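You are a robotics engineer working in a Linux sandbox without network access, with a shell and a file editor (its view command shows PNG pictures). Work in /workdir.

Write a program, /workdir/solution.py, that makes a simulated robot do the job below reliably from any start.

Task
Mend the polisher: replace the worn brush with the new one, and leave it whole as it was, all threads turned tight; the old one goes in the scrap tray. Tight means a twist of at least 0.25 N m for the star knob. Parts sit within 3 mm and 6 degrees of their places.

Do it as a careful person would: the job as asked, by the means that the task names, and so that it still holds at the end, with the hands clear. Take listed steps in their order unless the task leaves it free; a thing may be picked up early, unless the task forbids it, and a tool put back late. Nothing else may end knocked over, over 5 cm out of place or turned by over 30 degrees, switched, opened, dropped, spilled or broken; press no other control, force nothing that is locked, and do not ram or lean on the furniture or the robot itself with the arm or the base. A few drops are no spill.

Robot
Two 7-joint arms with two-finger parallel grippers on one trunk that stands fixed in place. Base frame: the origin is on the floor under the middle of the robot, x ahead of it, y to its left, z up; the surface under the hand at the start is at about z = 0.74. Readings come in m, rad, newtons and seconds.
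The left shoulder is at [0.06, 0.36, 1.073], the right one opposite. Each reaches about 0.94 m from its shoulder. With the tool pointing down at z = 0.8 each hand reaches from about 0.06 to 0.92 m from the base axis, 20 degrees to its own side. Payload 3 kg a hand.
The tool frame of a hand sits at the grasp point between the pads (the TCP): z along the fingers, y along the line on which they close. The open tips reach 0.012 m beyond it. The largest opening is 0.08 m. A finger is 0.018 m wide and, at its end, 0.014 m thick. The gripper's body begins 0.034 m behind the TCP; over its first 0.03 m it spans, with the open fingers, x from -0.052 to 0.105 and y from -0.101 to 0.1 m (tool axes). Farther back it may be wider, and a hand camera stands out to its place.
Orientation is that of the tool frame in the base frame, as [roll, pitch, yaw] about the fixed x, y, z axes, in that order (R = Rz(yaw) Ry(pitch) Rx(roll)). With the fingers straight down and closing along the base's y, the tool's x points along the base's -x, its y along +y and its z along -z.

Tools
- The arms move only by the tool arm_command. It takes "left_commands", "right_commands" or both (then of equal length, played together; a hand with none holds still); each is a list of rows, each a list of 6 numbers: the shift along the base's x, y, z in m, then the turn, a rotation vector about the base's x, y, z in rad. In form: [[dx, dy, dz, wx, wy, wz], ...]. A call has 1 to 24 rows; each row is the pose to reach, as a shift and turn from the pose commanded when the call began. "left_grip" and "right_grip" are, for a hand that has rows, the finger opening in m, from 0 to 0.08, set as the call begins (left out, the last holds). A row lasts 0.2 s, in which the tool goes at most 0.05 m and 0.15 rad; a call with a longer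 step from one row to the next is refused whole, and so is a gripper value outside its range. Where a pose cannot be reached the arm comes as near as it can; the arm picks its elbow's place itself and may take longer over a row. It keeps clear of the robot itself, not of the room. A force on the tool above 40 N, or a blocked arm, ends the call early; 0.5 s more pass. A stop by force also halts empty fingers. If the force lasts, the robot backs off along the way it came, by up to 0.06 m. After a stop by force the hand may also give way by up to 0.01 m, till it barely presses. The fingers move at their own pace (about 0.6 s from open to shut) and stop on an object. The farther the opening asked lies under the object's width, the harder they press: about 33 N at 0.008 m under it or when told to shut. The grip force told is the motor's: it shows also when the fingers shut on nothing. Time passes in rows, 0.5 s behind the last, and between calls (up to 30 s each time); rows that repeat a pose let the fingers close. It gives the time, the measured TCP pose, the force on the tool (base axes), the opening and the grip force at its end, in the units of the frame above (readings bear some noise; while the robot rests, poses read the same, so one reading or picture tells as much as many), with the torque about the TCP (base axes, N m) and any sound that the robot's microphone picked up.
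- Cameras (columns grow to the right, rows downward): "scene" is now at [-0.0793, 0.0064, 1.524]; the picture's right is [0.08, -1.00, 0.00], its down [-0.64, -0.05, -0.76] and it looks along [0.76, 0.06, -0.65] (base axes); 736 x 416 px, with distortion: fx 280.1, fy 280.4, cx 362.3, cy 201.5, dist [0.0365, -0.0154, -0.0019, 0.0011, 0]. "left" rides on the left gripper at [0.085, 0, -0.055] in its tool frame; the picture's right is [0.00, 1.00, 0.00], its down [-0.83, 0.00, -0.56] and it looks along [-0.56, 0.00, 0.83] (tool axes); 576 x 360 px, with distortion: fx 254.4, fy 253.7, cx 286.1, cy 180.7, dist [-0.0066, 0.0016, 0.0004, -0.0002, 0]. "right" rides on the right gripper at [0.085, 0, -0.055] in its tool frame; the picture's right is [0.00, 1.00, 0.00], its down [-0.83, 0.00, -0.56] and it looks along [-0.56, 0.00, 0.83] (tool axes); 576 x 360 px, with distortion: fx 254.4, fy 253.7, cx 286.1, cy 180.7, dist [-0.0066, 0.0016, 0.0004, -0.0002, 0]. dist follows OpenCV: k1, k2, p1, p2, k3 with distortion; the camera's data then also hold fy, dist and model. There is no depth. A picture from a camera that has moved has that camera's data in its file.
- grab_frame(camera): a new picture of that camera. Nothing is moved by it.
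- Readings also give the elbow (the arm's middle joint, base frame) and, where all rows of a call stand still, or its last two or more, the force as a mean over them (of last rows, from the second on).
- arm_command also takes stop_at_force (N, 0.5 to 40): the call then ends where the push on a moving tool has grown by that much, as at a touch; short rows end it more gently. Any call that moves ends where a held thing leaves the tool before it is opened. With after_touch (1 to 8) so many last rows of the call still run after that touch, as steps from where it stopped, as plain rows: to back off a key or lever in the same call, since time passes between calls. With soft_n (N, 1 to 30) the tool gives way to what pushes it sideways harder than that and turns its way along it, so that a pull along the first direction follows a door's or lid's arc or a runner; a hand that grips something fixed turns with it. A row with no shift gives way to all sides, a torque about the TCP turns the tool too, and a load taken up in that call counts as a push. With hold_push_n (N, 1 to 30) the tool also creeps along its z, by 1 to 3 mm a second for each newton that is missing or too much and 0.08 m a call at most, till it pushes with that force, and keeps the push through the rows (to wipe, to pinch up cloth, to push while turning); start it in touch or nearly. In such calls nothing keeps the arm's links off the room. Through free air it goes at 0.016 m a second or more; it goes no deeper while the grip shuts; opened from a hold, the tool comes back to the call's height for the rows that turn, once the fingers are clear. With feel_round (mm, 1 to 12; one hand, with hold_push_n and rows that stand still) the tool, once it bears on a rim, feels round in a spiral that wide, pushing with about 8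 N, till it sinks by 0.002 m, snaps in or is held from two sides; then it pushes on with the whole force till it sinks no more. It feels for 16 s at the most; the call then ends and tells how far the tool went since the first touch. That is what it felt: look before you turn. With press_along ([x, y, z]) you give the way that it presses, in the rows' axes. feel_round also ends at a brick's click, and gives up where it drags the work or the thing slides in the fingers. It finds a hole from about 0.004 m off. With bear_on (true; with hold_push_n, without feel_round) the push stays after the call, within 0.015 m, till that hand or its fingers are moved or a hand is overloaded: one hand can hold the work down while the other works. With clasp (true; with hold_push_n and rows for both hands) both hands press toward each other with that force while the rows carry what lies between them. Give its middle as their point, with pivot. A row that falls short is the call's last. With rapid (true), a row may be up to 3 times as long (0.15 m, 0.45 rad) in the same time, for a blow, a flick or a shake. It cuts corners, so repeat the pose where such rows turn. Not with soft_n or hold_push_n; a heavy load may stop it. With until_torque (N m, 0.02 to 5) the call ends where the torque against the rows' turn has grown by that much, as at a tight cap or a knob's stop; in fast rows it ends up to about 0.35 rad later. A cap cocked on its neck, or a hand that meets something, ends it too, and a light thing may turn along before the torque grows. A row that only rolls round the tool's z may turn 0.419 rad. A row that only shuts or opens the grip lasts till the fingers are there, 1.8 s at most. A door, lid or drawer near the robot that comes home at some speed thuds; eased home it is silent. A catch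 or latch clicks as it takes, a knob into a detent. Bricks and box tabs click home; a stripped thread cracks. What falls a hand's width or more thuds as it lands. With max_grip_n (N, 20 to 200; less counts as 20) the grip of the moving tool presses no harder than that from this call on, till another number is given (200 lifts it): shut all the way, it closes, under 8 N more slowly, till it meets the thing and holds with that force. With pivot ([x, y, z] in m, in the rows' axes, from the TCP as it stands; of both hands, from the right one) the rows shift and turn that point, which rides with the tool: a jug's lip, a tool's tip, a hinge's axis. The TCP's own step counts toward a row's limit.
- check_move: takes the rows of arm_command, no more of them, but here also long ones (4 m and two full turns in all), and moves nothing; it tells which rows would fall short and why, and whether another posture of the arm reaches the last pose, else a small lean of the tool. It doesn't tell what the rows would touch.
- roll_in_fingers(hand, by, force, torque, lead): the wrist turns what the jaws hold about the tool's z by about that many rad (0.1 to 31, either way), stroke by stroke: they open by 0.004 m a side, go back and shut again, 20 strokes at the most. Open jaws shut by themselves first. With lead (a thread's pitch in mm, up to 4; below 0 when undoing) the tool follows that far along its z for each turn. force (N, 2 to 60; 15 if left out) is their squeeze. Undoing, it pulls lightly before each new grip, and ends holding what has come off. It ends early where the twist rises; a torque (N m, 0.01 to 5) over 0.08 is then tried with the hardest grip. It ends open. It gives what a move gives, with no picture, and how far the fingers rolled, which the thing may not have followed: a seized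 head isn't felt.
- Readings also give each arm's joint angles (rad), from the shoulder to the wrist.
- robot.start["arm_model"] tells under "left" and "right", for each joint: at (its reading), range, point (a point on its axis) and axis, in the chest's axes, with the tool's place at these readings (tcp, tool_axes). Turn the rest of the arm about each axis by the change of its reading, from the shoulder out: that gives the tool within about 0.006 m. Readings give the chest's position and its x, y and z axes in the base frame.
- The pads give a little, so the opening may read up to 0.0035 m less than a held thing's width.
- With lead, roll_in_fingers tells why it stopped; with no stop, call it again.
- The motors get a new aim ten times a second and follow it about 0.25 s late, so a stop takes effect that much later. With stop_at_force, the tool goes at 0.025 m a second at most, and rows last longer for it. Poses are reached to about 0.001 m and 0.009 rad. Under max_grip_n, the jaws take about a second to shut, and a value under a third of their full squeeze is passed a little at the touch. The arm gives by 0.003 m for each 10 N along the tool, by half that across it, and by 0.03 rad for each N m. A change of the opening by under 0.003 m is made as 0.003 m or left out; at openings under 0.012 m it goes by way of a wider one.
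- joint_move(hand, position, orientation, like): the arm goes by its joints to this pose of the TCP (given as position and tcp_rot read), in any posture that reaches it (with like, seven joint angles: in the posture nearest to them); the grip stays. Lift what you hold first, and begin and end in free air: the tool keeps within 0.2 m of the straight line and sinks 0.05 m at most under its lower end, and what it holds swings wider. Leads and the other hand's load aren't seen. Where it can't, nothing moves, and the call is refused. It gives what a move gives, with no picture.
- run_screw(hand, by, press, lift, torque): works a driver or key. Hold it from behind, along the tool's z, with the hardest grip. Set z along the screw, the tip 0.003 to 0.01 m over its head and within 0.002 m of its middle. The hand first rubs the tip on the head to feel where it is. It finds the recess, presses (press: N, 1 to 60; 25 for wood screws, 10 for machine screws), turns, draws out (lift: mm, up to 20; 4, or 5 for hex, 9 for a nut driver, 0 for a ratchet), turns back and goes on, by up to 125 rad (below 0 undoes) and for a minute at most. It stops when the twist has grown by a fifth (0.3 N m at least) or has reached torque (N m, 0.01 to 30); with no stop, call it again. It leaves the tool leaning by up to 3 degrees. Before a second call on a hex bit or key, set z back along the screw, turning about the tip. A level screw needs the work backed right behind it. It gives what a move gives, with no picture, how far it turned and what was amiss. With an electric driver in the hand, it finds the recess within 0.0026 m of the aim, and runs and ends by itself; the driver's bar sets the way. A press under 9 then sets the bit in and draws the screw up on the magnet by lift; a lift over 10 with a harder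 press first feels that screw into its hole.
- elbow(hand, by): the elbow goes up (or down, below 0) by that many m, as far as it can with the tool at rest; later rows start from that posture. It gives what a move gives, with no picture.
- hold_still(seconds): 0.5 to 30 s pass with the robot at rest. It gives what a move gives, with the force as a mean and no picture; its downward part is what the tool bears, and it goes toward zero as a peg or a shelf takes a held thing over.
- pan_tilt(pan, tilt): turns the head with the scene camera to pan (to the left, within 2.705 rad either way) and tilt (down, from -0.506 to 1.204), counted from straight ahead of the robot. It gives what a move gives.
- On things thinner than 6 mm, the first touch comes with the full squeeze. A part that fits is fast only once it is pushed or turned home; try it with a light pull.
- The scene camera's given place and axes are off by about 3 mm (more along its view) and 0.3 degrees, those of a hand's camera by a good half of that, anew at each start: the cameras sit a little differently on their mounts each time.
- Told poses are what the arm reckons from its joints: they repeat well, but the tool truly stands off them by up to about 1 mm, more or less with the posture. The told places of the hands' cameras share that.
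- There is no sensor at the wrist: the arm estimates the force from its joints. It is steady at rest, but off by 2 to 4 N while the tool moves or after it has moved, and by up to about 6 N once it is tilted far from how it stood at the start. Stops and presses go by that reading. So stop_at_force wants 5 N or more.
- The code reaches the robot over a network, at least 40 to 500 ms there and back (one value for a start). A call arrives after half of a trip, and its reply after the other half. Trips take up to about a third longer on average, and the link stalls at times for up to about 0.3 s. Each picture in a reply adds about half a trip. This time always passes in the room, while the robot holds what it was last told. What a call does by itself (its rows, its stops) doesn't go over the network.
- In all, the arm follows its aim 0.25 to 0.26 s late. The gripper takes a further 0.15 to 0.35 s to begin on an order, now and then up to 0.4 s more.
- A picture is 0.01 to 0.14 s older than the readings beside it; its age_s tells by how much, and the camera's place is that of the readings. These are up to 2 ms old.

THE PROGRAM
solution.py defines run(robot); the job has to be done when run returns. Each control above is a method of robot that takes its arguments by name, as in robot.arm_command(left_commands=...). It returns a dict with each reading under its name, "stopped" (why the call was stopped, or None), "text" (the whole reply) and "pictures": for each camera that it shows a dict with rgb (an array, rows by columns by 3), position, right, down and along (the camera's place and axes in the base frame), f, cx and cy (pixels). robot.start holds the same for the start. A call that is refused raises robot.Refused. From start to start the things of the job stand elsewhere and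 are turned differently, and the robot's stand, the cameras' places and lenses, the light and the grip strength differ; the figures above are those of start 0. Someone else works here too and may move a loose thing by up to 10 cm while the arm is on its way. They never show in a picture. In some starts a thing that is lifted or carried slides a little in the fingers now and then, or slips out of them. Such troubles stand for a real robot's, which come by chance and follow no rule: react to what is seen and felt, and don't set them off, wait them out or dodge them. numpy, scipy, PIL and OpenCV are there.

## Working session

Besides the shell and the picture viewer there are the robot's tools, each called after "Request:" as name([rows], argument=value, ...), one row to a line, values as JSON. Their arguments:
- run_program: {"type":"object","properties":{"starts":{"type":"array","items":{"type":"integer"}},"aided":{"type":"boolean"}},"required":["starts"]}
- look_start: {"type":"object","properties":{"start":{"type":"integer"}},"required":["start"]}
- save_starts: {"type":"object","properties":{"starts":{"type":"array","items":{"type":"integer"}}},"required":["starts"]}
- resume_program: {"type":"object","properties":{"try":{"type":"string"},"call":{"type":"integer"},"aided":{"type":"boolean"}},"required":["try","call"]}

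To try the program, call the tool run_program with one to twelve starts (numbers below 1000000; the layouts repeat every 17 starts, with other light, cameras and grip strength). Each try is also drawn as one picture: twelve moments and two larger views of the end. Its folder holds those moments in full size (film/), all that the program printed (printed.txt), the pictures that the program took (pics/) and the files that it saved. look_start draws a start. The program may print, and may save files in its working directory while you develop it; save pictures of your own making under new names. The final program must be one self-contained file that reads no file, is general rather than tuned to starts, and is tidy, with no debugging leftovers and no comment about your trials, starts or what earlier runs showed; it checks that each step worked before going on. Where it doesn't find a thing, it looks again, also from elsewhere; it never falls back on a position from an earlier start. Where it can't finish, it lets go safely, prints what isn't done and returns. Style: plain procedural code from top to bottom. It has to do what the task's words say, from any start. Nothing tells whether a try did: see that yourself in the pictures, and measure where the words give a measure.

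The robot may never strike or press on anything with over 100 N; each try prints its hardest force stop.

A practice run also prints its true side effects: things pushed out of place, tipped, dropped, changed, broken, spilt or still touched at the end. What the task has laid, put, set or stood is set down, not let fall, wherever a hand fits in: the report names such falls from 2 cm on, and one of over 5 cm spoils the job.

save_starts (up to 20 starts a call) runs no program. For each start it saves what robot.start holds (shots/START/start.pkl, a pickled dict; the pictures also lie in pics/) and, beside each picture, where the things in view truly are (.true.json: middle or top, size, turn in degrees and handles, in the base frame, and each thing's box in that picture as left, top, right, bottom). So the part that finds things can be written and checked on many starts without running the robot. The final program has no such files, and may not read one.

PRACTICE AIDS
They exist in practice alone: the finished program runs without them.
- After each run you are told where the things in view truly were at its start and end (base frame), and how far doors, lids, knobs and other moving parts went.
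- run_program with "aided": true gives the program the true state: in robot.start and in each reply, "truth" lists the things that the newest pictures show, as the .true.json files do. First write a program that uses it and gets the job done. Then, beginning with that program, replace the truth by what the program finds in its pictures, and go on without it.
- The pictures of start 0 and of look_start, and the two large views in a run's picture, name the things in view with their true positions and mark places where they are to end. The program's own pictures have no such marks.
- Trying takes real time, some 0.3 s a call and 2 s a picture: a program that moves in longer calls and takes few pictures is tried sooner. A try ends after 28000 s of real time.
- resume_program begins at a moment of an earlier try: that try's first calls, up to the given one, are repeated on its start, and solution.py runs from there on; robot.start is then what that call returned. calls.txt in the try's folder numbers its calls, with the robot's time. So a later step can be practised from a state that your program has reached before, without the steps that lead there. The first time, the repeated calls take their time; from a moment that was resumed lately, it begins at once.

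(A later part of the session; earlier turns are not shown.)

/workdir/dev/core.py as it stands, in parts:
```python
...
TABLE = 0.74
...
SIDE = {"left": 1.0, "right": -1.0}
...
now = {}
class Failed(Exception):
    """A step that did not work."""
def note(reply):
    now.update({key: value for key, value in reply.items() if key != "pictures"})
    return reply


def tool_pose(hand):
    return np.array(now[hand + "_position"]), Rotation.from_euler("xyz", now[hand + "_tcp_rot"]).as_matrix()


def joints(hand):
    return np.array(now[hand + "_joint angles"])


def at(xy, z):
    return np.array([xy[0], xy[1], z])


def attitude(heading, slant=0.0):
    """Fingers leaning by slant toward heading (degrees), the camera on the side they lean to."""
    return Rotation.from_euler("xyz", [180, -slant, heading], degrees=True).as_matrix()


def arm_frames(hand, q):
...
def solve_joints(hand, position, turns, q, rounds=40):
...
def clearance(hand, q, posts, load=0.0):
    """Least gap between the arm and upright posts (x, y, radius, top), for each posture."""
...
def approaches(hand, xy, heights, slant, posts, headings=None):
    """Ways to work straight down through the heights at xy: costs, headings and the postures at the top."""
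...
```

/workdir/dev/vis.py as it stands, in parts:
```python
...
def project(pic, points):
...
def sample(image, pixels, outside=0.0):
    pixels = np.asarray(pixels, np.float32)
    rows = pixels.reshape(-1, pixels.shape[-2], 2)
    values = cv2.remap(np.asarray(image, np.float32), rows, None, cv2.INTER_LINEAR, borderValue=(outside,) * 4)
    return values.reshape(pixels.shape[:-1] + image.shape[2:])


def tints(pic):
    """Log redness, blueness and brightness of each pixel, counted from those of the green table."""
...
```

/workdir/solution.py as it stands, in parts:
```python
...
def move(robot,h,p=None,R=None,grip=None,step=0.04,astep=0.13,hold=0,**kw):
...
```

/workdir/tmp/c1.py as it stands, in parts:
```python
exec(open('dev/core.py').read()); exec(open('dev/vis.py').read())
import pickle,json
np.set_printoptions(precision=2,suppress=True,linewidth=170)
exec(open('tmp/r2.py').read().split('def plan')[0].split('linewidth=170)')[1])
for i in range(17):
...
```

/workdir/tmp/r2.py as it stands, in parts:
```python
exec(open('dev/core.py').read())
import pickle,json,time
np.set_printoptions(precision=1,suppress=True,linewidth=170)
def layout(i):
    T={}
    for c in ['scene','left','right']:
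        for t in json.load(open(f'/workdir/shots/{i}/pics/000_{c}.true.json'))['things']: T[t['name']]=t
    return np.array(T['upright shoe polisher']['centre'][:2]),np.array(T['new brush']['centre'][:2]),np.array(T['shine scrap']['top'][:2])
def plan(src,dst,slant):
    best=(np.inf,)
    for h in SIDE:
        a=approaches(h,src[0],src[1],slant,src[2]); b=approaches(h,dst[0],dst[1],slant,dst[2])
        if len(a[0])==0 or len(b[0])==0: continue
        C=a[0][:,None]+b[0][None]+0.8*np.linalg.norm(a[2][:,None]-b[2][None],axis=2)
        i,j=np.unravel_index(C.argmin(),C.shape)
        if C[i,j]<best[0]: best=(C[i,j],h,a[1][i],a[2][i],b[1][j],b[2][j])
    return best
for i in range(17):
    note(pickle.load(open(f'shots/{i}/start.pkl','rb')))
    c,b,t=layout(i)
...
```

```bash
cd /workdir; cat >> dev/vis.py <<'E'


def table_pixels(tint):
    return (tint[..., 0] < 0.11) & (np.hypot(tint[..., 0], tint[..., 1]) < 0.2)


def outline(pic, xy, profile):
    """The picture's mask of an upright round thing, given as (radius, height) pairs."""
    angles = np.linspace(0, 2 * np.pi, 24, endpoint=False)
    rings = [project(pic, np.c_[xy[0] + r * np.cos(angles), xy[1] + r * np.sin(angles), np.full(24, z)])
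             for r, z in profile]
    mask = np.zeros(pic["rgb"].shape[:2], np.uint8)
    for pair in zip(rings, rings[1:]):
        cv2.fillConvexPoly(mask, cv2.convexHull(np.round(np.vstack(pair)).astype(np.int32)), 1)
    return mask > 0


def survey_room(pic, known):
    """Posts for whatever else stands on or round the table, and the places where the table is bare."""
    bare = cv2.morphologyEx(table_pixels(tints(pic)).astype(np.uint8), cv2.MORPH_OPEN, np.ones((3, 3)))
    _, labels, stats, _ = cv2.connectedComponentsWithStats(bare)
    bare = labels == 1 + stats[1:, cv2.CC_STAT_AREA].argmax()
    for x, y, radius, top in known:
        bare |= outline(pic, (x, y), [(radius + 0.022, TABLE - 0.005), (radius + 0.022, top + 0.01)])
    cells = np.mgrid[0.2:1.25:0.02, -0.95:0.96:0.02].reshape(2, -1).T
    levels = np.arange(0, 0.31, 0.03)
    columns = np.concatenate([np.repeat(cells[:, None], len(levels), 1),
                              np.tile(TABLE + levels[:, None], (len(cells), 1, 1))], 2)
    hidden = sample(bare, project(pic, columns)) < 0.5
    height = np.cumprod(hidden, 1).sum(1).reshape(53, -1)
    rim = (height > 0) & (height > cv2.erode(height.astype(np.uint8), np.ones((3, 3))))
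    rim = rim.ravel() & (cells[:, 0] > 0.5)
    posts = np.c_[cells[rim], np.full(rim.sum(), 0.012), TABLE + 0.03 * height.ravel()[rim]]
    room = 0.02 * cv2.distanceTransform(np.pad(height == 0, 1).astype(np.uint8), cv2.DIST_L2, 5)[1:-1, 1:-1]
    return posts, cells[room.ravel() > 0.14]
E
cat > tmp/c2.py <<'E'
exec(open('dev/core.py').read()); exec(open('dev/vis.py').read())
import pickle,json
exec(open('tmp/r2.py').read().split('def plan')[0].split('linewidth=170)')[1])
out=[]
for i in [1,2,7,8,9,10,13,15]:
    D=pickle.load(open(f'shots/{i}/start.pkl','rb')); c,b,t=layout(i)
    pic=D['pictures']['scene']
    known=np.array([[*c,0.058,0.84],[*c,0.103,0.757],[*t,0.1,0.77],[*c,0.047,0.915],[*c,0.022,0.975],[*b,0.045,0.786]])
    posts,free=survey_room(pic,known)
    im=np.zeros((300,400,3),np.uint8); f=lambda p:(int(200-p[1]*200),int(290-p[0]*200))
    for p in free: cv2.circle(im,f(p),1,(0,120,0),-1)
    for p in posts: cv2.circle(im,f(p),2,(80,int((p[3]-.74)*750),255),-1)
    for p in known: cv2.circle(im,f(p),int(p[2]*200),(255,255,0),1)
    cv2.putText(im,'%d n=%d'%(i,len(posts)),(5,20),0,0.6,(255,255,255))
    m=pic['rgb'][:,:,::-1].copy(); m[table_pixels(tints(pic))]//=3
    out.append(np.vstack([cv2.resize(m,(400,226)),im[40:]]))
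cv2.imwrite('tmp/a.png',np.vstack([np.hstack(out[:4]),np.hstack(out[4:])]))
E
python3 tmp/c2.py
```

```text
(no output)
```

View /workdir/tmp/a.png

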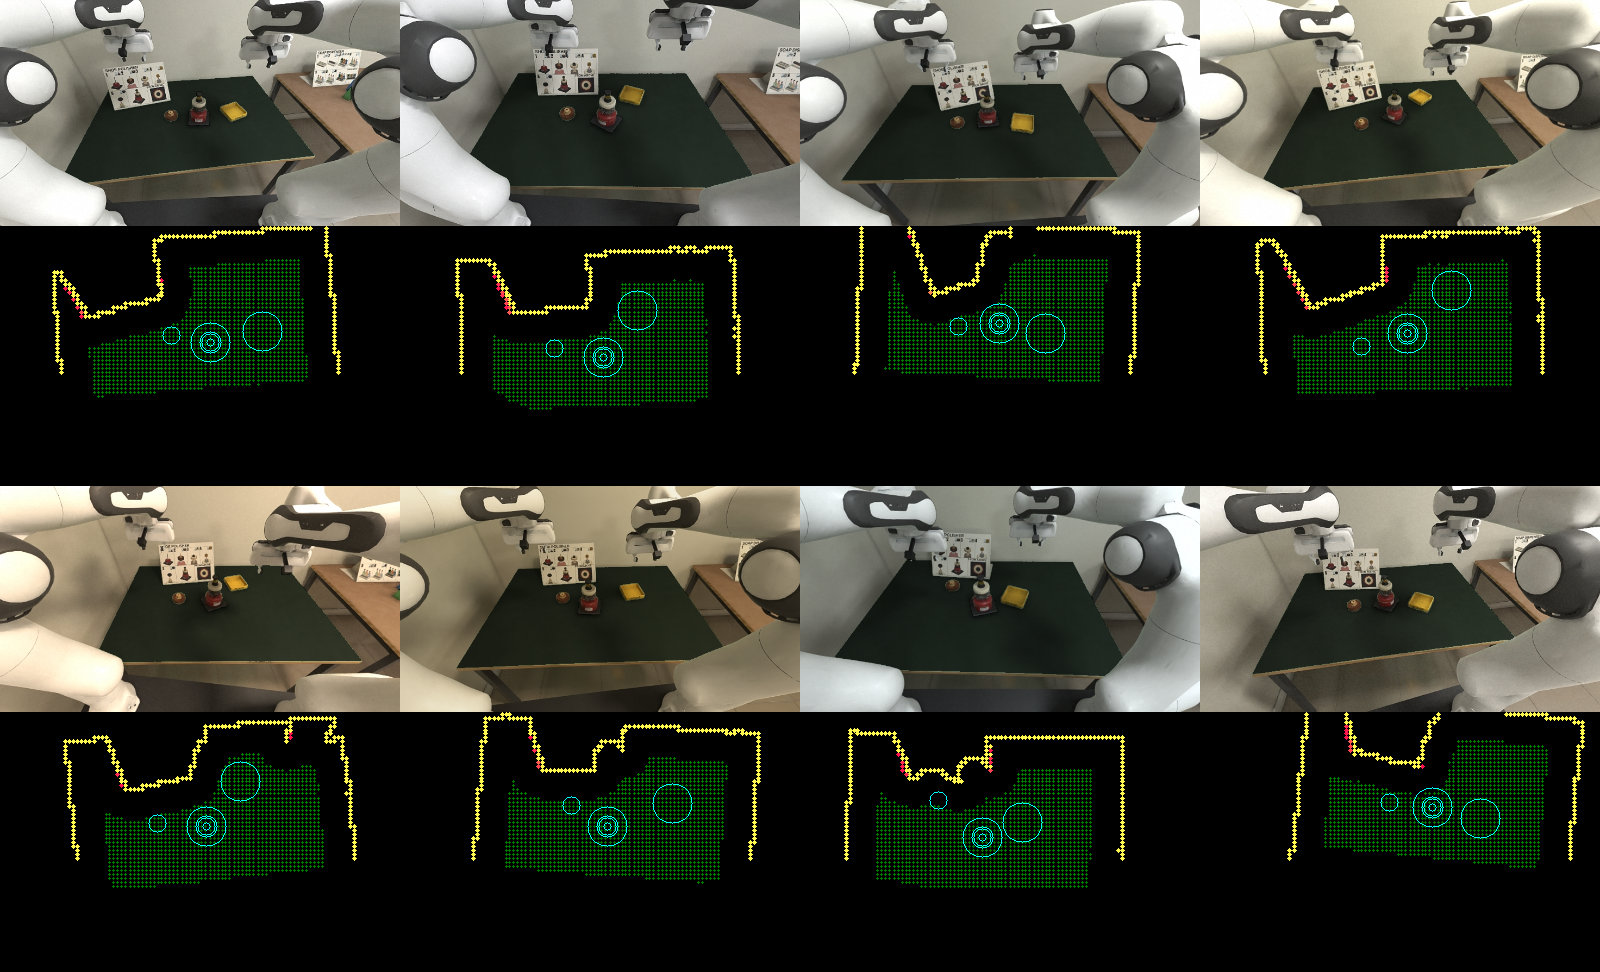

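```bash
cd /workdir; python3 - <<'E'
s=open('dev/vis.py').read()
old=s[s.index("    for x, y, radius, top in known:"):s.index("    cells = np.mgrid")]
new='''    board = cv2.fillConvexPoly(np.zeros(bare.shape, np.uint8), cv2.convexHull(cv2.findNonZero(np.uint8(bare))), 1)
    for x, y, radius, top in known:
        bare |= outline(pic, (x, y), [(radius + 0.022, TABLE - 0.005), (radius + 0.022, top + 0.01)])
    others = cv2.morphologyEx(board * ~bare, cv2.MORPH_OPEN, np.ones((5, 5)))
    for contour in cv2.findContours(others, cv2.RETR_EXTERNAL, cv2.CHAIN_APPROX_SIMPLE)[0]:
        bare = cv2.fillConvexPoly(np.uint8(bare), cv2.convexHull(contour), 0)
'''
s=s.replace(old,new)
open('dev/vis.py','w').write(s)
E
cat > dev/mot.py <<'E'


def look(robot, camera):
    return note(robot.grab_frame(camera=camera))["pictures"][camera]


def glide(robot, hand, position, turn=None, grip=None, step=0.04, **options):
    """A straight move. Tells why it stopped early, which only the options may cause."""
    start, was = tool_pose(hand)
    twist = np.zeros(3) if turn is None else Rotation.from_matrix(turn @ was.T).as_rotvec()
    shift = np.asarray(position) - start
    count = int(np.clip(np.ceil(max(np.linalg.norm(shift) / step, np.linalg.norm(twist) / 0.13)), 1, 23))
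    rows = [(np.r_[shift, twist] * (i + 1) / count).tolist() for i in range(count)]
    if grip is not None:
        options[hand + "_grip"] = grip
    reply = note(robot.arm_command(**{hand + "_commands": rows + rows[-1:]}, **options))
    if reply["stopped"] and "as was asked" not in reply["stopped"]:
        raise Failed(reply["stopped"])
    if "out of reach" in reply["text"] and np.linalg.norm(tool_pose(hand)[0] - position) > 0.004:
        raise Failed(f"the {hand} hand fell short")
    return reply["stopped"]


def set_grip(robot, hand, opening):
    note(robot.arm_command(**{hand + "_commands": [[0.0] * 6], hand + "_grip": opening}))
    return now[hand + "_opening"]


def swing(robot, hand, position, turn, q, posts, load=0.0):
    """A move by the joints into the posture q, arching over whatever stands in the way."""
    start, routes = joints(hand), []
    for arch in (0.0, 0.2, 0.4, 0.6):
        middle = (start + q) / 2 - arch * np.eye(7)[1]
        path = np.vstack([np.linspace(start, middle, 15), np.linspace(middle, q, 15)])
        gaps = clearance(hand, path, posts, load)
        routes.append((min(gaps.min() - min(gaps[0], gaps[-1], 0.03) + 0.005, 0) - 0.001 * arch, arch, middle))
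    _, arch, middle = max(routes, key=lambda route: route[0])
    stops = [(position, turn, q)]
    if arch:
        tcp, axes, _, _ = arm_frames(hand, middle[None])
        stops.insert(0, (tcp[0], axes[0], middle))
    for point, axes, posture in stops:
        reply = note(robot.joint_move(hand=hand, position=np.asarray(point).tolist(), like=posture.tolist(),
                                      orientation=Rotation.from_matrix(axes).as_euler("xyz").tolist()))
        if reply["stopped"]:
            raise Failed(reply["stopped"])


def rest(robot, hand, posts):
    position, turn = np.array([0.42, 0.42 * SIDE[hand], 1.17]), attitude(180)
    q, _ = solve_joints(hand, position, turn[None], np.array([[0, -0.4, 0, 2.3, 0, 1.2, 0.0]]))
    swing(robot, hand, position, turn, q[0], posts)
E
cat > dev/dbg.py <<'E'


import pickle
_look = look
_count = [0]
def look(robot, camera, tag=''):
    pic = _look(robot, camera)
    _count[0] += 1
    name = f'{_count[0]:03d}_{camera}_{tag}'
    pickle.dump({'pic': pic, 'now': {k: v for k, v in now.items() if k != 'arm_model'}}, open(name + '.pkl', 'wb'))
    cv2.imwrite(name + '.png', pic['rgb'][:, :, ::-1])
    return pic
def truth(): return {t['name']: t for t in now.get('truth', [])}
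def say(tag, h, name=None):
    extra = [l[:120] for l in now['text'].split('\n') if not l.startswith(('left_', 'right_', 'chest', 'head', 't:', 'left joints', 'right joints'))]
    t = truth().get(name)
    rel = '' if t is None else '%s rel %s tilt %s yaw %s' % (t['centre'], np.round((np.array(t['centre']) - now[h + '_position']) * 1000).astype(int).tolist(), t['tilt'], t['yaw'])
    print(tag, 't', now['t'], now[h + '_position'], 'F', now[h + '_force'], 'Mz', now[h + '_moment'][2], 'op', now[h + '_opening'], now[h + '_grasp_force'], rel, extra or '')
E
cat > dev/e7.py <<'E'


def plan(src,dst,slant):
    best=(np.inf,)
    for h in SIDE:
        a=approaches(h,src[0],src[1],slant,src[2]); b=approaches(h,dst[0],dst[1],slant,dst[2])
        if len(a[0])==0 or len(b[0])==0: continue
        C=a[0][:,None]+b[0][None]+0.8*np.linalg.norm(a[2][:,None]-b[2][None],axis=2)
        i,j=np.unravel_index(C.argmin(),C.shape)
        if C[i,j]<best[0]: best=(C[i,j],h,a[1][i],a[2][i],b[1][j],b[2][j])
    return best
def run(robot):
    note(robot.start); T=truth(); N='new brush'
    c=np.array(T['upright shoe polisher']['centre'][:2]); t=np.array(T['shine scrap']['top'][:2])
    for h in SIDE: rest(robot,h,np.array([[*c,0.06,0.975]]))
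    pic=look(robot,'scene','survey'); b=np.array(truth()[N]['centre'][:2]); print('b',b)
    known=np.array([[*c,0.058,0.84],[*c,0.103,0.757],[*t,0.1,0.77],[*c,0.047,0.915],[*c,0.022,0.975],[*b,0.045,0.786]])
    room,free=survey_room(pic,known); posts=np.vstack([room,known[:5]])
    _,h,h1,q1,h2,q2=plan((b,[0.90,0.84,0.783],posts),(c,[1.04,0.95,0.883],np.vstack([room,known[:3]])),48)
    print(h,h1,h2)
    swing(robot,h,at(b,0.90),attitude(h1,48),q1,posts); look(robot,h,'hover'); say('hover',h,N)
    for k in range(2):
        for j in range(3):
            b=np.array(truth()[N]['centre'][:2])
            glide(robot,h,at(b,0.83),grip=0.06); look(robot,h,'near'); say('near',h,N)
            if np.linalg.norm(b-truth()[N]['centre'][:2])<0.002: break
        if truth()[N]['tilt']>5: return
        glide(robot,h,at(b,0.783),step=0.02); set_grip(robot,h,0); look(robot,h,'held'); say('held',h,N)
        glide(robot,h,at(b,0.83),step=0.02); say('lift1',h,N)
        glide(robot,h,at(b,0.90)); say('lift2',h,N)
        if now[h+'_opening']>0.01:
            swing(robot,h,at(c,1.04),attitude(h2,48),q2,posts,0.055); look(robot,h,'over'); say('over',h,N)
            swing(robot,h,at(b,0.90),attitude(h1,48),q1,posts,0.055); say('back',h,N)
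        if now[h+'_opening']>0.01:
            glide(robot,h,at(b,0.80)); look(robot,h,'low'); say('low',h,N)
            glide(robot,h,at(b,0.775),step=0.003,stop_at_force=5); say('touch',h,N)
        set_grip(robot,h,0.06)
        glide(robot,h,at(b,0.90)); look(robot,h,'after'); say('after',h,N)
        if N not in truth(): look(robot,'scene','lost'); say('scene',h,N); return
        break
    rest(robot,h,posts)
    k=min([(a[0].min(),h,a[1][a[0].argmin()],a[2][a[0].argmin()]) for h in SIDE for a in [approaches(h,c,[0.995,0.945],0,np.vstack([room,known[:3]]))] if len(a[0])],key=lambda x:x[0])
    h=k[1]; posts=np.vstack([room,known[:4],[*c,0.022,0.975]])
    swing(robot,h,at(c,0.997),attitude(k[2]),k[3],posts,0.012); look(robot,h,'knob'); say('knob',h,'star knob')
E
cat dev/core.py dev/vis.py dev/mot.py dev/dbg.py dev/e7.py > solution.py; python3 tmp/c2.py
```

```text
(no output)
```

Request:
run_program(starts=[1,2,3,5,6,7,12,13], aided=true)

```text
start 1: the program ran to its end; ended at 37 s after 26 calls; force stops 0; side effects: none; picture: runs/008_start1/film.png
truly, at the start (base frame, m): upright shoe polisher middle [0.669, -0.052, 0.851], turned -92.0 degrees; new brush middle [0.701, 0.145, 0.763], turned -148.0 degrees; wool buff middle [0.669, -0.052, 0.909], turned -92.0 degrees; brass collar middle [0.669, -0.052, 0.941], turned -92.0 degrees; star knob middle [0.669, -0.052, 0.961], turned -92.0 degrees; worn brush middle [0.669, -0.052, 0.863], turned -92.0 degrees; shine scrap top [0.721, -0.311, 0.744], turned -67.0 degrees
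truly, at the end (base frame, m): upright shoe polisher middle [0.669, -0.052, 0.851], turned -92.0 degrees; new brush middle [0.701, 0.145, 0.763], turned -148.0 degrees; wool buff middle [0.669, -0.052, 0.909], turned -92.0 degrees; brass collar middle [0.669, -0.052, 0.941], turned -92.0 degrees; star knob middle [0.669, -0.052, 0.961], turned -92.0 degrees; worn brush middle [0.669, -0.052, 0.863], turned -92.0 degrees; shine scrap top [0.721, -0.311, 0.744], turned -67.0 degrees; scrap tray middle [0.721, -0.311, 0.755], turned -67.0 degrees
b [0.701 0.145]
left -93.53459653950658 -94.07382341438063
hover t 8.6 [0.7006, 0.1446, 0.8999] F [-0.4, 2.3, 2.3] Mz 0.09 op 0.08 0.1 [0.701, 0.145, 0.763] rel [0, 0, -137] tilt 0 yaw -148.0 ['taken']
near t 10.2 [0.7015, 0.1456, 0.8302] F [0.0, 1.1, 1.4] Mz 0.05 op 0.06 0.0 [0.701, 0.145, 0.763] rel [-1, -1, -67] tilt 0 yaw -148.0 ['taken']
held t 13.7 [0.7009, 0.1446, 0.7833] F [-0.5, 0.8, 3.6] Mz 0.16 op 0.0314 34.6 [0.701, 0.145, 0.763] rel [0, 0, -20] tilt 0 yaw -148.0 ['taken']
lift1 t 15.4 [0.7005, 0.145, 0.8295] F [-1.8, 2.8, 0.4] Mz 0.32 op 0.0314 34.4 [0.7, 0.145, 0.809] rel [-1, 0, -20] tilt 0 yaw -148.0 
lift2 t 16.7 [0.7015, 0.1459, 0.8999] F [-1.0, 0.8, -0.3] Mz 0.17 op 0.0314 34.7 [0.701, 0.146, 0.88] rel [-1, 0, -20] tilt 0 yaw -148.0 
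over t 19.1 [0.6693, -0.0523, 1.0399] F [-1.5, 2.6, 0.9] Mz 0.22 op 0.0314 35.1 [0.669, -0.052, 1.02] rel [0, 0, -20] tilt 0 yaw -148.0 ['taken']
back t 22.0 [0.7006, 0.1456, 0.8998] F [-0.3, -0.1, 2.5] Mz 0.08 op 0.0314 34.5 [0.701, 0.146, 0.88] rel [0, 0, -20] tilt 0 yaw -148.0 
low t 23.5 [0.7014, 0.1446, 0.8002] F [-1.8, 1.6, 2.6] Mz 0.3 op 0.0314 35.2 [0.701, 0.145, 0.78] rel [0, 0, -20] tilt 0 yaw -148.0 ['taken']
touch t 26.1 [0.7015, 0.145, 0.7829] F [-2.0, 2.7, 3.4] Mz 0.24 op 0.0314 35.4 [0.701, 0.145, 0.763] rel [-1, 0, -20] tilt 0 yaw -148.0 ['stopped in row 8 (left hand): the force on the tool changed by as much as was asked; the commanded pose now lies on the ']
after t 28.8 [0.7008, 0.145, 0.9003] F [-1.2, 2.2, 2.1] Mz 0.26 op 0.0603 0.0 [0.701, 0.145, 0.763] rel [0, 0, -137] tilt 0 yaw -148.0 ['taken']
knob t 36.4 [0.6692, -0.0522, 0.9971] F [1.5, 1.7, -1.1] Mz -0.09 op 0.08 0.0 [0.669, -0.052, 0.961] rel [0, 0, -36] tilt 0 yaw -92.0 ['taken']

start 2: the program ran to its end; ended at 33 s after 26 calls; force stops 0; side effects: none; picture: runs/008_start2/film.png
truly, at the start (base frame, m): upright shoe polisher middle [0.595, -0.016, 0.851], turned -121.0 degrees; new brush middle [0.636, 0.226, 0.763], turned -179.0 degrees; wool buff middle [0.595, -0.016, 0.909], turned -121.0 degrees; brass collar middle [0.595, -0.016, 0.941], turned -121.0 degrees; star knob middle [0.595, -0.016, 0.961], turned -121.0 degrees; worn brush middle [0.595, -0.016, 0.863], turned -121.0 degrees; shine scrap top [0.83, -0.186, 0.744], turned -110.0 degrees; leaflet middle [0.921, 0.26, 0.873], turned -85.0 degrees
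truly, at the end (base frame, m): upright shoe polisher middle [0.595, -0.016, 0.851], turned -121.0 degrees; new brush middle [0.635, 0.226, 0.763], turned -179.0 degrees; wool buff middle [0.595, -0.016, 0.909], turned -121.0 degrees; brass collar middle [0.595, -0.016, 0.941], turned -121.0 degrees; star knob middle [0.595, -0.016, 0.961], turned -121.0 degrees; worn brush middle [0.595, -0.016, 0.863], turned -121.0 degrees; shine scrap top [0.83, -0.186, 0.744], turned -110.0 degrees; scrap tray middle [0.83, -0.186, 0.755], turned -110.0 degrees
b [0.636 0.226]
left -103.08948703308931 -110.10032885724337
hover t 7.9 [0.6355, 0.2258, 0.9] F [1.3, -0.1, 1.3] Mz -0.15 op 0.08 0.0 [0.636, 0.226, 0.763] rel [1, 0, -137] tilt 0 yaw -179.0 ['taken']
near t 9.2 [0.636, 0.2259, 0.8298] F [1.2, 1.0, 1.1] Mz -0.14 op 0.06 0.0 [0.636, 0.226, 0.763] rel [0, 0, -67] tilt 0 yaw -179.0 ['taken']
held t 12.4 [0.6361, 0.2258, 0.7826] F [1.5, 0.7, 0.4] Mz -0.04 op 0.0304 31.3 [0.636, 0.225, 0.763] rel [0, -1, -20] tilt 0 yaw -179.0 ['taken']
lift1 t 13.9 [0.6362, 0.2263, 0.8305] F [3.7, 1.7, 0.2] Mz -0.23 op 0.0304 31.1 [0.636, 0.226, 0.811] rel [0, 0, -19] tilt 0 yaw -179.0 
lift2 t 15.0 [0.636, 0.2261, 0.9002] F [2.6, 0.6, 0.2] Mz -0.27 op 0.0304 31.0 [0.636, 0.226, 0.88] rel [0, 0, -20] tilt 0 yaw -179.0 
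over t 18.0 [0.5956, -0.0156, 1.0397] F [2.6, 0.9, 0.1] Mz -0.26 op 0.0304 30.7 [0.595, -0.016, 1.02] rel [-1, 0, -20] tilt 0 yaw 174.0 ['taken']
back t 21.0 [0.6361, 0.2257, 0.9002] F [1.4, -0.2, 0.3] Mz 0.03 op 0.0304 30.9 [0.636, 0.225, 0.88] rel [0, -1, -20] tilt 0 yaw -179.0 
low t 22.3 [0.6362, 0.2264, 0.7997] F [2.0, -0.8, -0.2] Mz -0.23 op 0.0304 30.6 [0.636, 0.226, 0.78] rel [0, 0, -20] tilt 0 yaw -179.0 ['taken']
touch t 24.6 [0.6364, 0.2264, 0.7829] F [2.7, 0.0, 1.9] Mz -0.16 op 0.0304 31.0 [0.636, 0.226, 0.763] rel [0, 0, -20] tilt 0 yaw -179.0 ['stopped in row 8 (left hand): the force on the tool changed by as much as was asked; the commanded pose now lies on the ']
after t 27.1 [0.6365, 0.2257, 0.9003] F [1.3, 1.6, -1.1] Mz -0.05 op 0.0605 0.1 [0.635, 0.226, 0.763] rel [-1, 0, -137] tilt 0 yaw -179.0 ['taken']
knob t 33.0 [0.5952, -0.0169, 0.9968] F [-0.8, -0.1, 2.3] Mz -0.1 op 0.08 0.2 [0.595, -0.016, 0.961] rel [0, 1, -36] tilt 0 yaw -121.0 ['taken']

start 3: the program ran to its end; ended at 40 s after 26 calls; force stops 0; side effects: none; picture: runs/008_start3/film.png
truly, at the start (base frame, m): upright shoe polisher middle [0.718, 0.093, 0.851], turned -71.0 degrees; new brush middle [0.679, 0.287, 0.763], turned 32.0 degrees; wool buff middle [0.718, 0.093, 0.909], turned -71.0 degrees; brass collar middle [0.718, 0.093, 0.941], turned -71.0 degrees; star knob middle [0.718, 0.093, 0.961], turned -71.0 degrees; worn brush middle [0.718, 0.093, 0.863], turned -71.0 degrees; shine scrap top [0.892, -0.228, 0.744], turned -53.0 degrees
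truly, at the end (base frame, m): upright shoe polisher middle [0.718, 0.093, 0.851], turned -71.0 degrees; new brush middle [0.679, 0.287, 0.763], turned 32.0 degrees; wool buff middle [0.718, 0.093, 0.909], turned -71.0 degrees; brass collar middle [0.718, 0.093, 0.941], turned -71.0 degrees; star knob middle [0.718, 0.093, 0.961], turned -71.0 degrees; worn brush middle [0.718, 0.093, 0.863], turned -71.0 degrees; shine scrap top [0.892, -0.228, 0.744], turned -53.0 degrees; leaflet middle [0.976, 0.24, 0.873], turned -80.0 degrees; scrap tray middle [0.892, -0.228, 0.755], turned -53.0 degrees
b [0.679 0.287]
left -96.72546713620588 -97.08801906421354
hover t 9.3 [0.6791, 0.287, 0.9006] F [0.8, 1.7, -2.9] Mz 0.07 op 0.0799 0.0 [0.679, 0.287, 0.763] rel [0, 0, -138] tilt 0 yaw 32.0 ['taken']
near t 10.9 [0.6784, 0.2872, 0.8294] F [0.9, 0.8, -2.6] Mz -0.1 op 0.0599 0.0 [0.679, 0.287, 0.763] rel [1, 0, -66] tilt 0 yaw 32.0 ['taken']
held t 14.2 [0.6795, 0.2871, 0.7833] F [0.9, 0.8, -1.4] Mz 0.1 op 0.0313 31.8 [0.679, 0.287, 0.763] rel [0, 0, -20] tilt 0 yaw 32.0 ['taken']
lift1 t 15.9 [0.679, 0.287, 0.8301] F [0.3, 0.1, -2.7] Mz -0.09 op 0.0313 31.9 [0.679, 0.287, 0.81] rel [0, 0, -20] tilt 0 yaw 32.0 
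lift2 t 17.2 [0.6785, 0.2875, 0.8996] F [1.0, 0.3, -2.5] Mz -0.11 op 0.0313 31.9 [0.678, 0.288, 0.88] rel [0, 1, -20] tilt 0 yaw 32.0 
over t 21.3 [0.7182, 0.0929, 1.0412] F [1.5, 0.6, -2.8] Mz -0.2 op 0.0313 31.9 [0.718, 0.093, 1.021] rel [0, 0, -20] tilt 0 yaw 31.0 ['taken']
back t 24.9 [0.6791, 0.2867, 0.8994] F [1.5, 0.2, -2.8] Mz -0.03 op 0.0313 32.9 [0.679, 0.287, 0.879] rel [0, 0, -20] tilt 0 yaw 32.0 
low t 26.4 [0.679, 0.2874, 0.8] F [0.7, -0.4, -3.6] Mz 0.06 op 0.0313 32.6 [0.679, 0.288, 0.78] rel [0, 1, -20] tilt 0 yaw 32.0 ['taken']
touch t 29.1 [0.6792, 0.2871, 0.7832] F [0.7, 0.1, -2.2] Mz 0.1 op 0.0313 31.9 [0.679, 0.287, 0.763] rel [0, 0, -20] tilt 0 yaw 32.0 ['stopped in row 8 (left hand): the force on the tool changed by as much as was asked; the commanded pose now lies on the ']
after t 31.9 [0.6783, 0.2873, 0.9003] F [0.9, 1.2, -2.4] Mz -0.15 op 0.0602 0.0 [0.679, 0.287, 0.763] rel [1, 0, -137] tilt 0 yaw 32.0 ['taken']
knob t 39.5 [0.7186, 0.093, 0.9969] F [0.5, 0.8, -0.2] Mz 0.09 op 0.0602 0.1 [0.718, 0.093, 0.961] rel [-1, 0, -36] tilt 0 yaw -71.0 ['taken']

start 5: the program ran to its end; ended at 35 s after 26 calls; force stops 0; side effects: none; picture: runs/008_start5/film.png
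truly, at the start (base frame, m): upright shoe polisher middle [0.71, -0.161, 0.851], turned -82.0 degrees; new brush middle [0.659, 0.013, 0.763], turned -110.0 degrees; wool buff middle [0.71, -0.161, 0.909], turned -82.0 degrees; brass collar middle [0.71, -0.161, 0.941], turned -82.0 degrees; star knob middle [0.71, -0.161, 0.961], turned -82.0 degrees; worn brush middle [0.71, -0.161, 0.863], turned -82.0 degrees; shine scrap top [0.764, -0.398, 0.744], turned -103.0 degrees
truly, at the end (base frame, m): upright shoe polisher middle [0.71, -0.161, 0.851], turned -82.0 degrees; new brush middle [0.658, 0.013, 0.763], turned -110.0 degrees; wool buff middle [0.71, -0.161, 0.909], turned -82.0 degrees; brass collar middle [0.71, -0.161, 0.941], turned -82.0 degrees; star knob middle [0.71, -0.161, 0.961], turned -82.0 degrees; worn brush middle [0.71, -0.161, 0.863], turned -82.0 degrees; shine scrap top [0.764, -0.398, 0.744], turned -103.0 degrees; scrap tray middle [0.764, -0.398, 0.755], turned -103.0 degrees; leaflet middle [0.98, 0.119, 0.873], turned -96.0 degrees
b [0.659 0.013]
right -13.076640960365634 -42.962117839325714
hover t 7.7 [0.6595, 0.0129, 0.9003] F [-2.9, -3.8, 0.8] Mz 0.3 op 0.08 0.0 [0.659, 0.013, 0.763] rel [0, 0, -137] tilt 0 yaw -110.0 ['taken']
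near t 9.1 [0.658, 0.0131, 0.8297] F [-2.0, -3.8, 1.5] Mz 0.29 op 0.0601 0.1 [0.659, 0.013, 0.763] rel [1, 0, -67] tilt 0 yaw -110.0 ['taken']
held t 12.3 [0.6598, 0.0127, 0.7829] F [-0.8, -2.4, 1.0] Mz 0.01 op 0.031 36.7 [0.659, 0.013, 0.763] rel [-1, 0, -20] tilt 0 yaw -110.0 ['taken']
lift1 t 13.8 [0.6584, 0.0131, 0.8302] F [-1.8, -3.1, 0.1] Mz -0.03 op 0.031 37.3 [0.658, 0.013, 0.81] rel [0, 0, -20] tilt 0 yaw -110.0 
lift2 t 15.0 [0.6594, 0.0131, 0.9006] F [-0.9, -2.9, 0.2] Mz 0.02 op 0.031 36.9 [0.659, 0.013, 0.881] rel [0, 0, -20] tilt 0 yaw -110.0 
over t 19.0 [0.7099, -0.1607, 1.0411] F [0.2, -2.6, -0.3] Mz -0.08 op 0.031 37.6 [0.709, -0.16, 1.021] rel [-1, 1, -20] tilt 0 yaw -140.0 ['taken']
back t 22.5 [0.6588, 0.0126, 0.9002] F [-2.4, -1.6, 0.6] Mz 0.01 op 0.031 36.8 [0.658, 0.013, 0.88] rel [-1, 0, -20] tilt 0 yaw -110.0 
low t 23.9 [0.6589, 0.0132, 0.8002] F [-2.0, -2.3, 0.7] Mz 0.0 op 0.031 37.0 [0.658, 0.013, 0.78] rel [-1, 0, -20] tilt 0 yaw -110.0 ['taken']
touch t 26.3 [0.6591, 0.0128, 0.783] F [-1.2, -3.3, 1.7] Mz 0.23 op 0.031 37.2 [0.658, 0.013, 0.763] rel [-1, 0, -20] tilt 0 yaw -110.0 ['stopped in row 9 (right hand): the force on the tool changed by as much as was asked; the commanded pose now lies on the']
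after t 29.0 [0.6595, 0.0131, 0.9002] F [-1.8, -3.4, -0.3] Mz 0.02 op 0.0601 0.1 [0.658, 0.013, 0.763] rel [-1, 0, -137] tilt 0 yaw -110.0 ['taken']
knob t 34.9 [0.7095, -0.161, 0.9969] F [-1.9, 0.0, -0.1] Mz -0.11 op 0.0601 0.0 [0.71, -0.161, 0.961] rel [0, 0, -36] tilt 0 yaw -82.0 ['taken']

start 6: the program ran to its end; ended at 36 s after 26 calls; force stops 0; side effects: none; picture: runs/008_start6/film.png
truly, at the start (base frame, m): upright shoe polisher middle [0.791, 0.119, 0.851], turned -145.0 degrees; new brush middle [0.824, 0.294, 0.763], turned -3.0 degrees; wool buff middle [0.791, 0.119, 0.909], turned -145.0 degrees; brass collar middle [0.791, 0.119, 0.941], turned -145.0 degrees; star knob middle [0.791, 0.119, 0.961], turned -145.0 degrees; worn brush middle [0.791, 0.119, 0.863], turned -145.0 degrees; shine scrap top [0.932, -0.19, 0.744], turned -111.0 degrees
truly, at the end (base frame, m): upright shoe polisher middle [0.791, 0.119, 0.851], turned -145.0 degrees; new brush middle [0.824, 0.294, 0.763], turned -4.0 degrees; wool buff middle [0.791, 0.119, 0.909], turned -145.0 degrees; brass collar middle [0.791, 0.119, 0.941], turned -145.0 degrees; star knob middle [0.791, 0.119, 0.961], turned -145.0 degrees; worn brush middle [0.791, 0.119, 0.863], turned -145.0 degrees; shine scrap top [0.932, -0.19, 0.744], turned -111.0 degrees; leaflet middle [1.064, 0.326, 0.873], turned -89.0 degrees; scrap tray middle [0.932, -0.19, 0.755], turned -111.0 degrees
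b [0.824 0.294]
left -79.94310405184834 -93.24986867293127
hover t 7.8 [0.8237, 0.2941, 0.9002] F [0.2, -2.3, 0.0] Mz 0.24 op 0.0802 0.0 [0.824, 0.294, 0.763] rel [0, 0, -137] tilt 0 yaw -3.0 ['taken']
near t 9.1 [0.8239, 0.2942, 0.83] F [0.0, -0.7, 0.6] Mz 0.15 op 0.06 0.0 [0.824, 0.294, 0.763] rel [0, 0, -67] tilt 0 yaw -3.0 ['taken']
held t 12.6 [0.8243, 0.294, 0.7829] F [-0.3, -1.9, 1.0] Mz 0.32 op 0.0304 31.9 [0.825, 0.294, 0.763] rel [1, 0, -20] tilt 0 yaw -3.0 ['taken']
lift1 t 14.2 [0.8239, 0.294, 0.8296] F [0.3, -1.0, -1.1] Mz 0.11 op 0.0304 32.4 [0.824, 0.294, 0.81] rel [0, 0, -20] tilt 0 yaw -3.0 
lift2 t 15.4 [0.8242, 0.294, 0.9005] F [0.7, -1.6, -0.7] Mz 0.08 op 0.0304 31.9 [0.825, 0.294, 0.881] rel [1, 0, -19] tilt 0 yaw -3.0 
over t 18.4 [0.791, 0.1202, 1.0395] F [0.3, -0.5, -0.3] Mz 0.08 op 0.0304 31.8 [0.791, 0.12, 1.019] rel [0, 0, -21] tilt 0 yaw -17.0 ['taken']
back t 21.7 [0.8245, 0.2937, 0.9004] F [0.0, -0.9, -0.8] Mz 0.08 op 0.0304 31.8 [0.825, 0.294, 0.881] rel [0, 0, -19] tilt 0 yaw -4.0 
low t 23.1 [0.8236, 0.2937, 0.7998] F [1.0, -1.2, -0.2] Mz 0.2 op 0.0304 32.0 [0.824, 0.294, 0.78] rel [0, 0, -20] tilt 0 yaw -4.0 ['taken']
touch t 25.6 [0.824, 0.2937, 0.7828] F [-0.8, -0.9, 1.6] Mz 0.34 op 0.0304 31.4 [0.824, 0.294, 0.763] rel [0, 0, -20] tilt 0 yaw -4.0 ['stopped in row 9 (left hand): the force on the tool changed by as much as was asked; the commanded pose now lies on the ']
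after t 28.4 [0.8239, 0.2942, 0.8993] F [-0.3, -1.0, 0.3] Mz 0.24 op 0.0604 0.0 [0.824, 0.294, 0.763] rel [0, 0, -136] tilt 0 yaw -4.0 ['taken']
knob t 36.0 [0.7909, 0.1195, 0.9966] F [-0.1, -0.1, 1.5] Mz 0.18 op 0.0604 0.0 [0.791, 0.119, 0.961] rel [0, -1, -36] tilt 0 yaw -145.0 ['taken']

start 7: the program ran to its end; ended at 41 s after 26 calls; force stops 0; side effects: none; picture: runs/008_start7/film.png
truly, at the start (base frame, m): upright shoe polisher middle [0.765, 0.002, 0.851], turned -86.0 degrees; new brush middle [0.749, 0.206, 0.763], turned -179.0 degrees; wool buff middle [0.765, 0.002, 0.909], turned -86.0 degrees; brass collar middle [0.765, 0.002, 0.941], turned -86.0 degrees; star knob middle [0.765, 0.002, 0.961], turned -86.0 degrees; worn brush middle [0.765, 0.002, 0.863], turned -86.0 degrees; shine scrap top [0.715, -0.229, 0.744], turned -105.0 degrees; scrap tray middle [0.715, -0.229, 0.755], turned -105.0 degrees
truly, at the end (base frame, m): upright shoe polisher middle [0.765, 0.002, 0.851], turned -86.0 degrees; new brush middle [0.75, 0.207, 0.763], turned -179.0 degrees; wool buff middle [0.765, 0.002, 0.909], turned -86.0 degrees; brass collar middle [0.765, 0.002, 0.941], turned -86.0 degrees; star knob middle [0.765, 0.002, 0.961], turned -86.0 degrees; worn brush middle [0.765, 0.002, 0.863], turned -86.0 degrees; shine scrap top [0.715, -0.229, 0.744], turned -105.0 degrees; scrap tray middle [0.715, -0.229, 0.755], turned -105.0 degrees; leaflet middle [1.047, 0.171, 0.873], turned -73.0 degrees
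b [0.749 0.206]
left -102.60132296219925 -101.92639366560442
hover t 9.3 [0.7487, 0.2057, 0.8995] F [-0.4, 0.8, -0.2] Mz -0.11 op 0.08 0.0 [0.749, 0.206, 0.763] rel [0, 0, -136] tilt 0 yaw -179.0 ['taken']
near t 11.0 [0.7497, 0.2068, 0.8306] F [-0.1, 0.9, 0.4] Mz -0.05 op 0.06 0.0 [0.749, 0.206, 0.763] rel [-1, -1, -68] tilt 0 yaw -179.0 ['taken']
held t 14.9 [0.7481, 0.2059, 0.7832] F [-0.7, -0.3, 0.8] Mz -0.13 op 0.0304 30.9 [0.748, 0.207, 0.763] rel [0, 1, -20] tilt 0 yaw -179.0 ['taken']
lift1 t 16.8 [0.7492, 0.2053, 0.8297] F [0.0, -0.9, -0.3] Mz -0.33 op 0.0304 30.8 [0.749, 0.206, 0.81] rel [0, 1, -20] tilt 0 yaw -179.0 
lift2 t 18.1 [0.7494, 0.2063, 0.9005] F [-0.8, -0.3, 0.7] Mz -0.03 op 0.0304 31.0 [0.75, 0.207, 0.88] rel [1, 1, -20] tilt 0 yaw -179.0 
over t 20.8 [0.7651, 0.0015, 1.0395] F [0.1, -0.2, -0.8] Mz -0.2 op 0.0304 31.4 [0.765, 0.002, 1.02] rel [0, 0, -20] tilt 0 yaw -178.0 ['taken']
back t 25.1 [0.7489, 0.2053, 0.9002] F [-1.2, 1.5, 0.0] Mz -0.16 op 0.0304 31.4 [0.749, 0.206, 0.88] rel [0, 1, -20] tilt 0 yaw -179.0 
low t 27.4 [0.7489, 0.207, 0.7998] F [-0.1, 0.0, -1.3] Mz -0.18 op 0.0304 30.7 [0.749, 0.208, 0.78] rel [0, 1, -20] tilt 0 yaw -179.0 ['taken']
touch t 30.1 [0.7497, 0.206, 0.7834] F [0.5, 0.7, 0.6] Mz -0.13 op 0.0304 31.4 [0.75, 0.207, 0.763] rel [0, 1, -20] tilt 0 yaw -179.0 ['stopped in row 8 (left hand): the force on the tool changed by as much as was asked; the commanded pose now lies on the ']
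after t 33.0 [0.7486, 0.2057, 0.9001] F [0.8, -0.8, 0.8] Mz -0.36 op 0.0596 0.1 [0.75, 0.207, 0.763] rel [1, 1, -137] tilt 0 yaw -179.0 ['taken']
knob t 40.4 [0.7648, 0.0018, 0.9971] F [-1.2, -1.3, 1.2] Mz -0.2 op 0.0596 0.0 [0.765, 0.002, 0.961] rel [0, 0, -36] tilt 0 yaw -86.0 ['taken']

start 12: the program crashed; ended at 9 s after 4 calls; force stops 1, the hardest at 90 N; side effects: shine knob is still touched; picture: runs/008_start12/film.png
truly, at the start (base frame, m): upright shoe polisher middle [0.691, 0.164, 0.851], turned -95.0 degrees; new brush middle [0.695, -0.012, 0.763], turned 9.0 degrees; wool buff middle [0.691, 0.164, 0.909], turned -95.0 degrees; brass collar middle [0.691, 0.164, 0.941], turned -95.0 degrees; star knob middle [0.691, 0.164, 0.961], turned -95.0 degrees; worn brush middle [0.691, 0.164, 0.863], turned -95.0 degrees; shine scrap top [0.73, -0.248, 0.744], turned -120.0 degrees
truly, at the end (base frame, m): upright shoe polisher middle [0.691, 0.164, 0.851], turned -95.0 degrees; new brush middle [0.695, -0.012, 0.763], turned 9.0 degrees; wool buff middle [0.691, 0.164, 0.909], turned -95.0 degrees; brass collar middle [0.691, 0.164, 0.941], turned -95.0 degrees; star knob middle [0.691, 0.164, 0.961], turned -92.0 degrees; worn brush middle [0.691, 0.164, 0.863], turned -95.0 degrees; shine scrap top [0.73, -0.248, 0.744], turned -120.0 degrees; leaflet middle [0.95, 0.334, 0.873], turned -95.0 degrees
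b [ 0.695 -0.012]
left 14.643804065353702 42.752543166268154
Traceback (most recent call last):
  File "solution.py", line 293, in run
    swing(robot,h,at(b,0.90),attitude(h1,48),q1,posts); look(robot,h,'hover'); say('hover',h,N)
    ~~~~~^^^^^^^^^^^^^^^^^^^^^^^^^^^^^^^^^^^^^^^^^^^^^
  File "solution.py", line 248, in swing
    raise Failed(reply["stopped"])
<run_path>.Failed: stopped (left hand): the force on the tool passed its limit at 90 N (the readings are from after the stop); the commanded pose is now the measured one

start 13: the program ran to its end; ended at 40 s after 26 calls; force stops 0; side effects: none; picture: runs/008_start13/film.png
truly, at the start (base frame, m): upright shoe polisher middle [0.621, 0.088, 0.851], turned -75.0 degrees; new brush middle [0.807, 0.306, 0.763], turned -46.0 degrees; wool buff middle [0.621, 0.088, 0.909], turned -75.0 degrees; brass collar middle [0.621, 0.088, 0.941], turned -75.0 degrees; star knob middle [0.621, 0.088, 0.961], turned -75.0 degrees; worn brush middle [0.621, 0.088, 0.863], turned -75.0 degrees; shine scrap top [0.698, -0.111, 0.744], turned -112.0 degrees; scrap tray middle [0.698, -0.111, 0.755], turned -112.0 degrees
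truly, at the end (base frame, m): upright shoe polisher middle [0.621, 0.088, 0.851], turned -75.0 degrees; new brush middle [0.807, 0.306, 0.763], turned -48.0 degrees; wool buff middle [0.621, 0.088, 0.909], turned -75.0 degrees; brass collar middle [0.621, 0.088, 0.941], turned -75.0 degrees; star knob middle [0.621, 0.088, 0.961], turned -75.0 degrees; worn brush middle [0.621, 0.088, 0.863], turned -75.0 degrees; shine scrap top [0.698, -0.111, 0.744], turned -112.0 degrees; scrap tray middle [0.698, -0.111, 0.755], turned -112.0 degrees; leaflet middle [1.006, 0.258, 0.873], turned -96.0 degrees
b [0.807 0.306]
left -49.126230934487495 -85.85502564177347
hover t 8.8 [0.8073, 0.3059, 0.9001] F [-2.0, -2.5, 1.1] Mz 0.3 op 0.0799 0.0 [0.807, 0.306, 0.763] rel [0, 0, -137] tilt 0 yaw -46.0 ['taken']
near t 10.6 [0.8065, 0.3065, 0.8298] F [-0.7, -1.8, 0.6] Mz 0.18 op 0.0598 0.1 [0.807, 0.306, 0.763] rel [1, -1, -67] tilt 0 yaw -46.0 ['taken']
held t 14.6 [0.8068, 0.306, 0.7836] F [-0.8, -1.1, -0.1] Mz 0.09 op 0.0303 45.4 [0.807, 0.306, 0.763] rel [0, 0, -21] tilt 0 yaw -46.0 ['taken']
lift1 t 16.6 [0.8071, 0.3053, 0.8299] F [-1.0, -3.1, -2.1] Mz 0.3 op 0.0303 44.6 [0.806, 0.305, 0.809] rel [-1, 0, -21] tilt 0 yaw -46.0 
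lift2 t 18.0 [0.8069, 0.3061, 0.8998] F [-0.4, -2.0, -0.2] Mz 0.11 op 0.0303 44.7 [0.807, 0.306, 0.879] rel [0, 0, -21] tilt 0 yaw -46.0 
over t 21.1 [0.6205, 0.0879, 1.0402] F [-0.9, -2.1, 0.8] Mz -0.09 op 0.0303 45.0 [0.621, 0.087, 1.02] rel [0, -1, -20] tilt 0 yaw -83.0 ['taken']
back t 25.3 [0.8062, 0.3049, 0.899] F [-2.7, 0.2, 1.9] Mz 0.3 op 0.0303 44.8 [0.806, 0.304, 0.878] rel [0, -1, -21] tilt 0 yaw -48.0 
low t 27.6 [0.8078, 0.3076, 0.8009] F [-2.6, -1.4, 1.9] Mz 0.29 op 0.0303 45.2 [0.808, 0.307, 0.78] rel [0, -1, -21] tilt 0 yaw -48.0 ['taken']
touch t 30.6 [0.8075, 0.3062, 0.7835] F [-1.7, -1.4, 2.4] Mz 0.17 op 0.0303 44.5 [0.807, 0.306, 0.763] rel [0, 0, -20] tilt 0 yaw -48.0 ['stopped in row 9 (left hand): the force on the tool changed by as much as was asked; the commanded pose now lies on the ']
after t 33.5 [0.8065, 0.3055, 0.9006] F [-1.5, -3.8, -1.2] Mz 0.32 op 0.0602 0.0 [0.807, 0.306, 0.763] rel [1, 1, -138] tilt 0 yaw -48.0 ['taken']
knob t 39.8 [0.6207, 0.088, 0.9971] F [-0.6, -1.5, -0.4] Mz -0.04 op 0.0602 0.0 [0.621, 0.088, 0.961] rel [0, 0, -36] tilt 0 yaw -75.0 ['taken']
```

```bash
cd /workdir; ls runs
```

```text
002_start0
003_start0
004_start0
005_start0
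006_start0
007_start0
008_start1
008_start12
008_start13
008_start2
008_start3
008_start5
008_start6
008_start7
```

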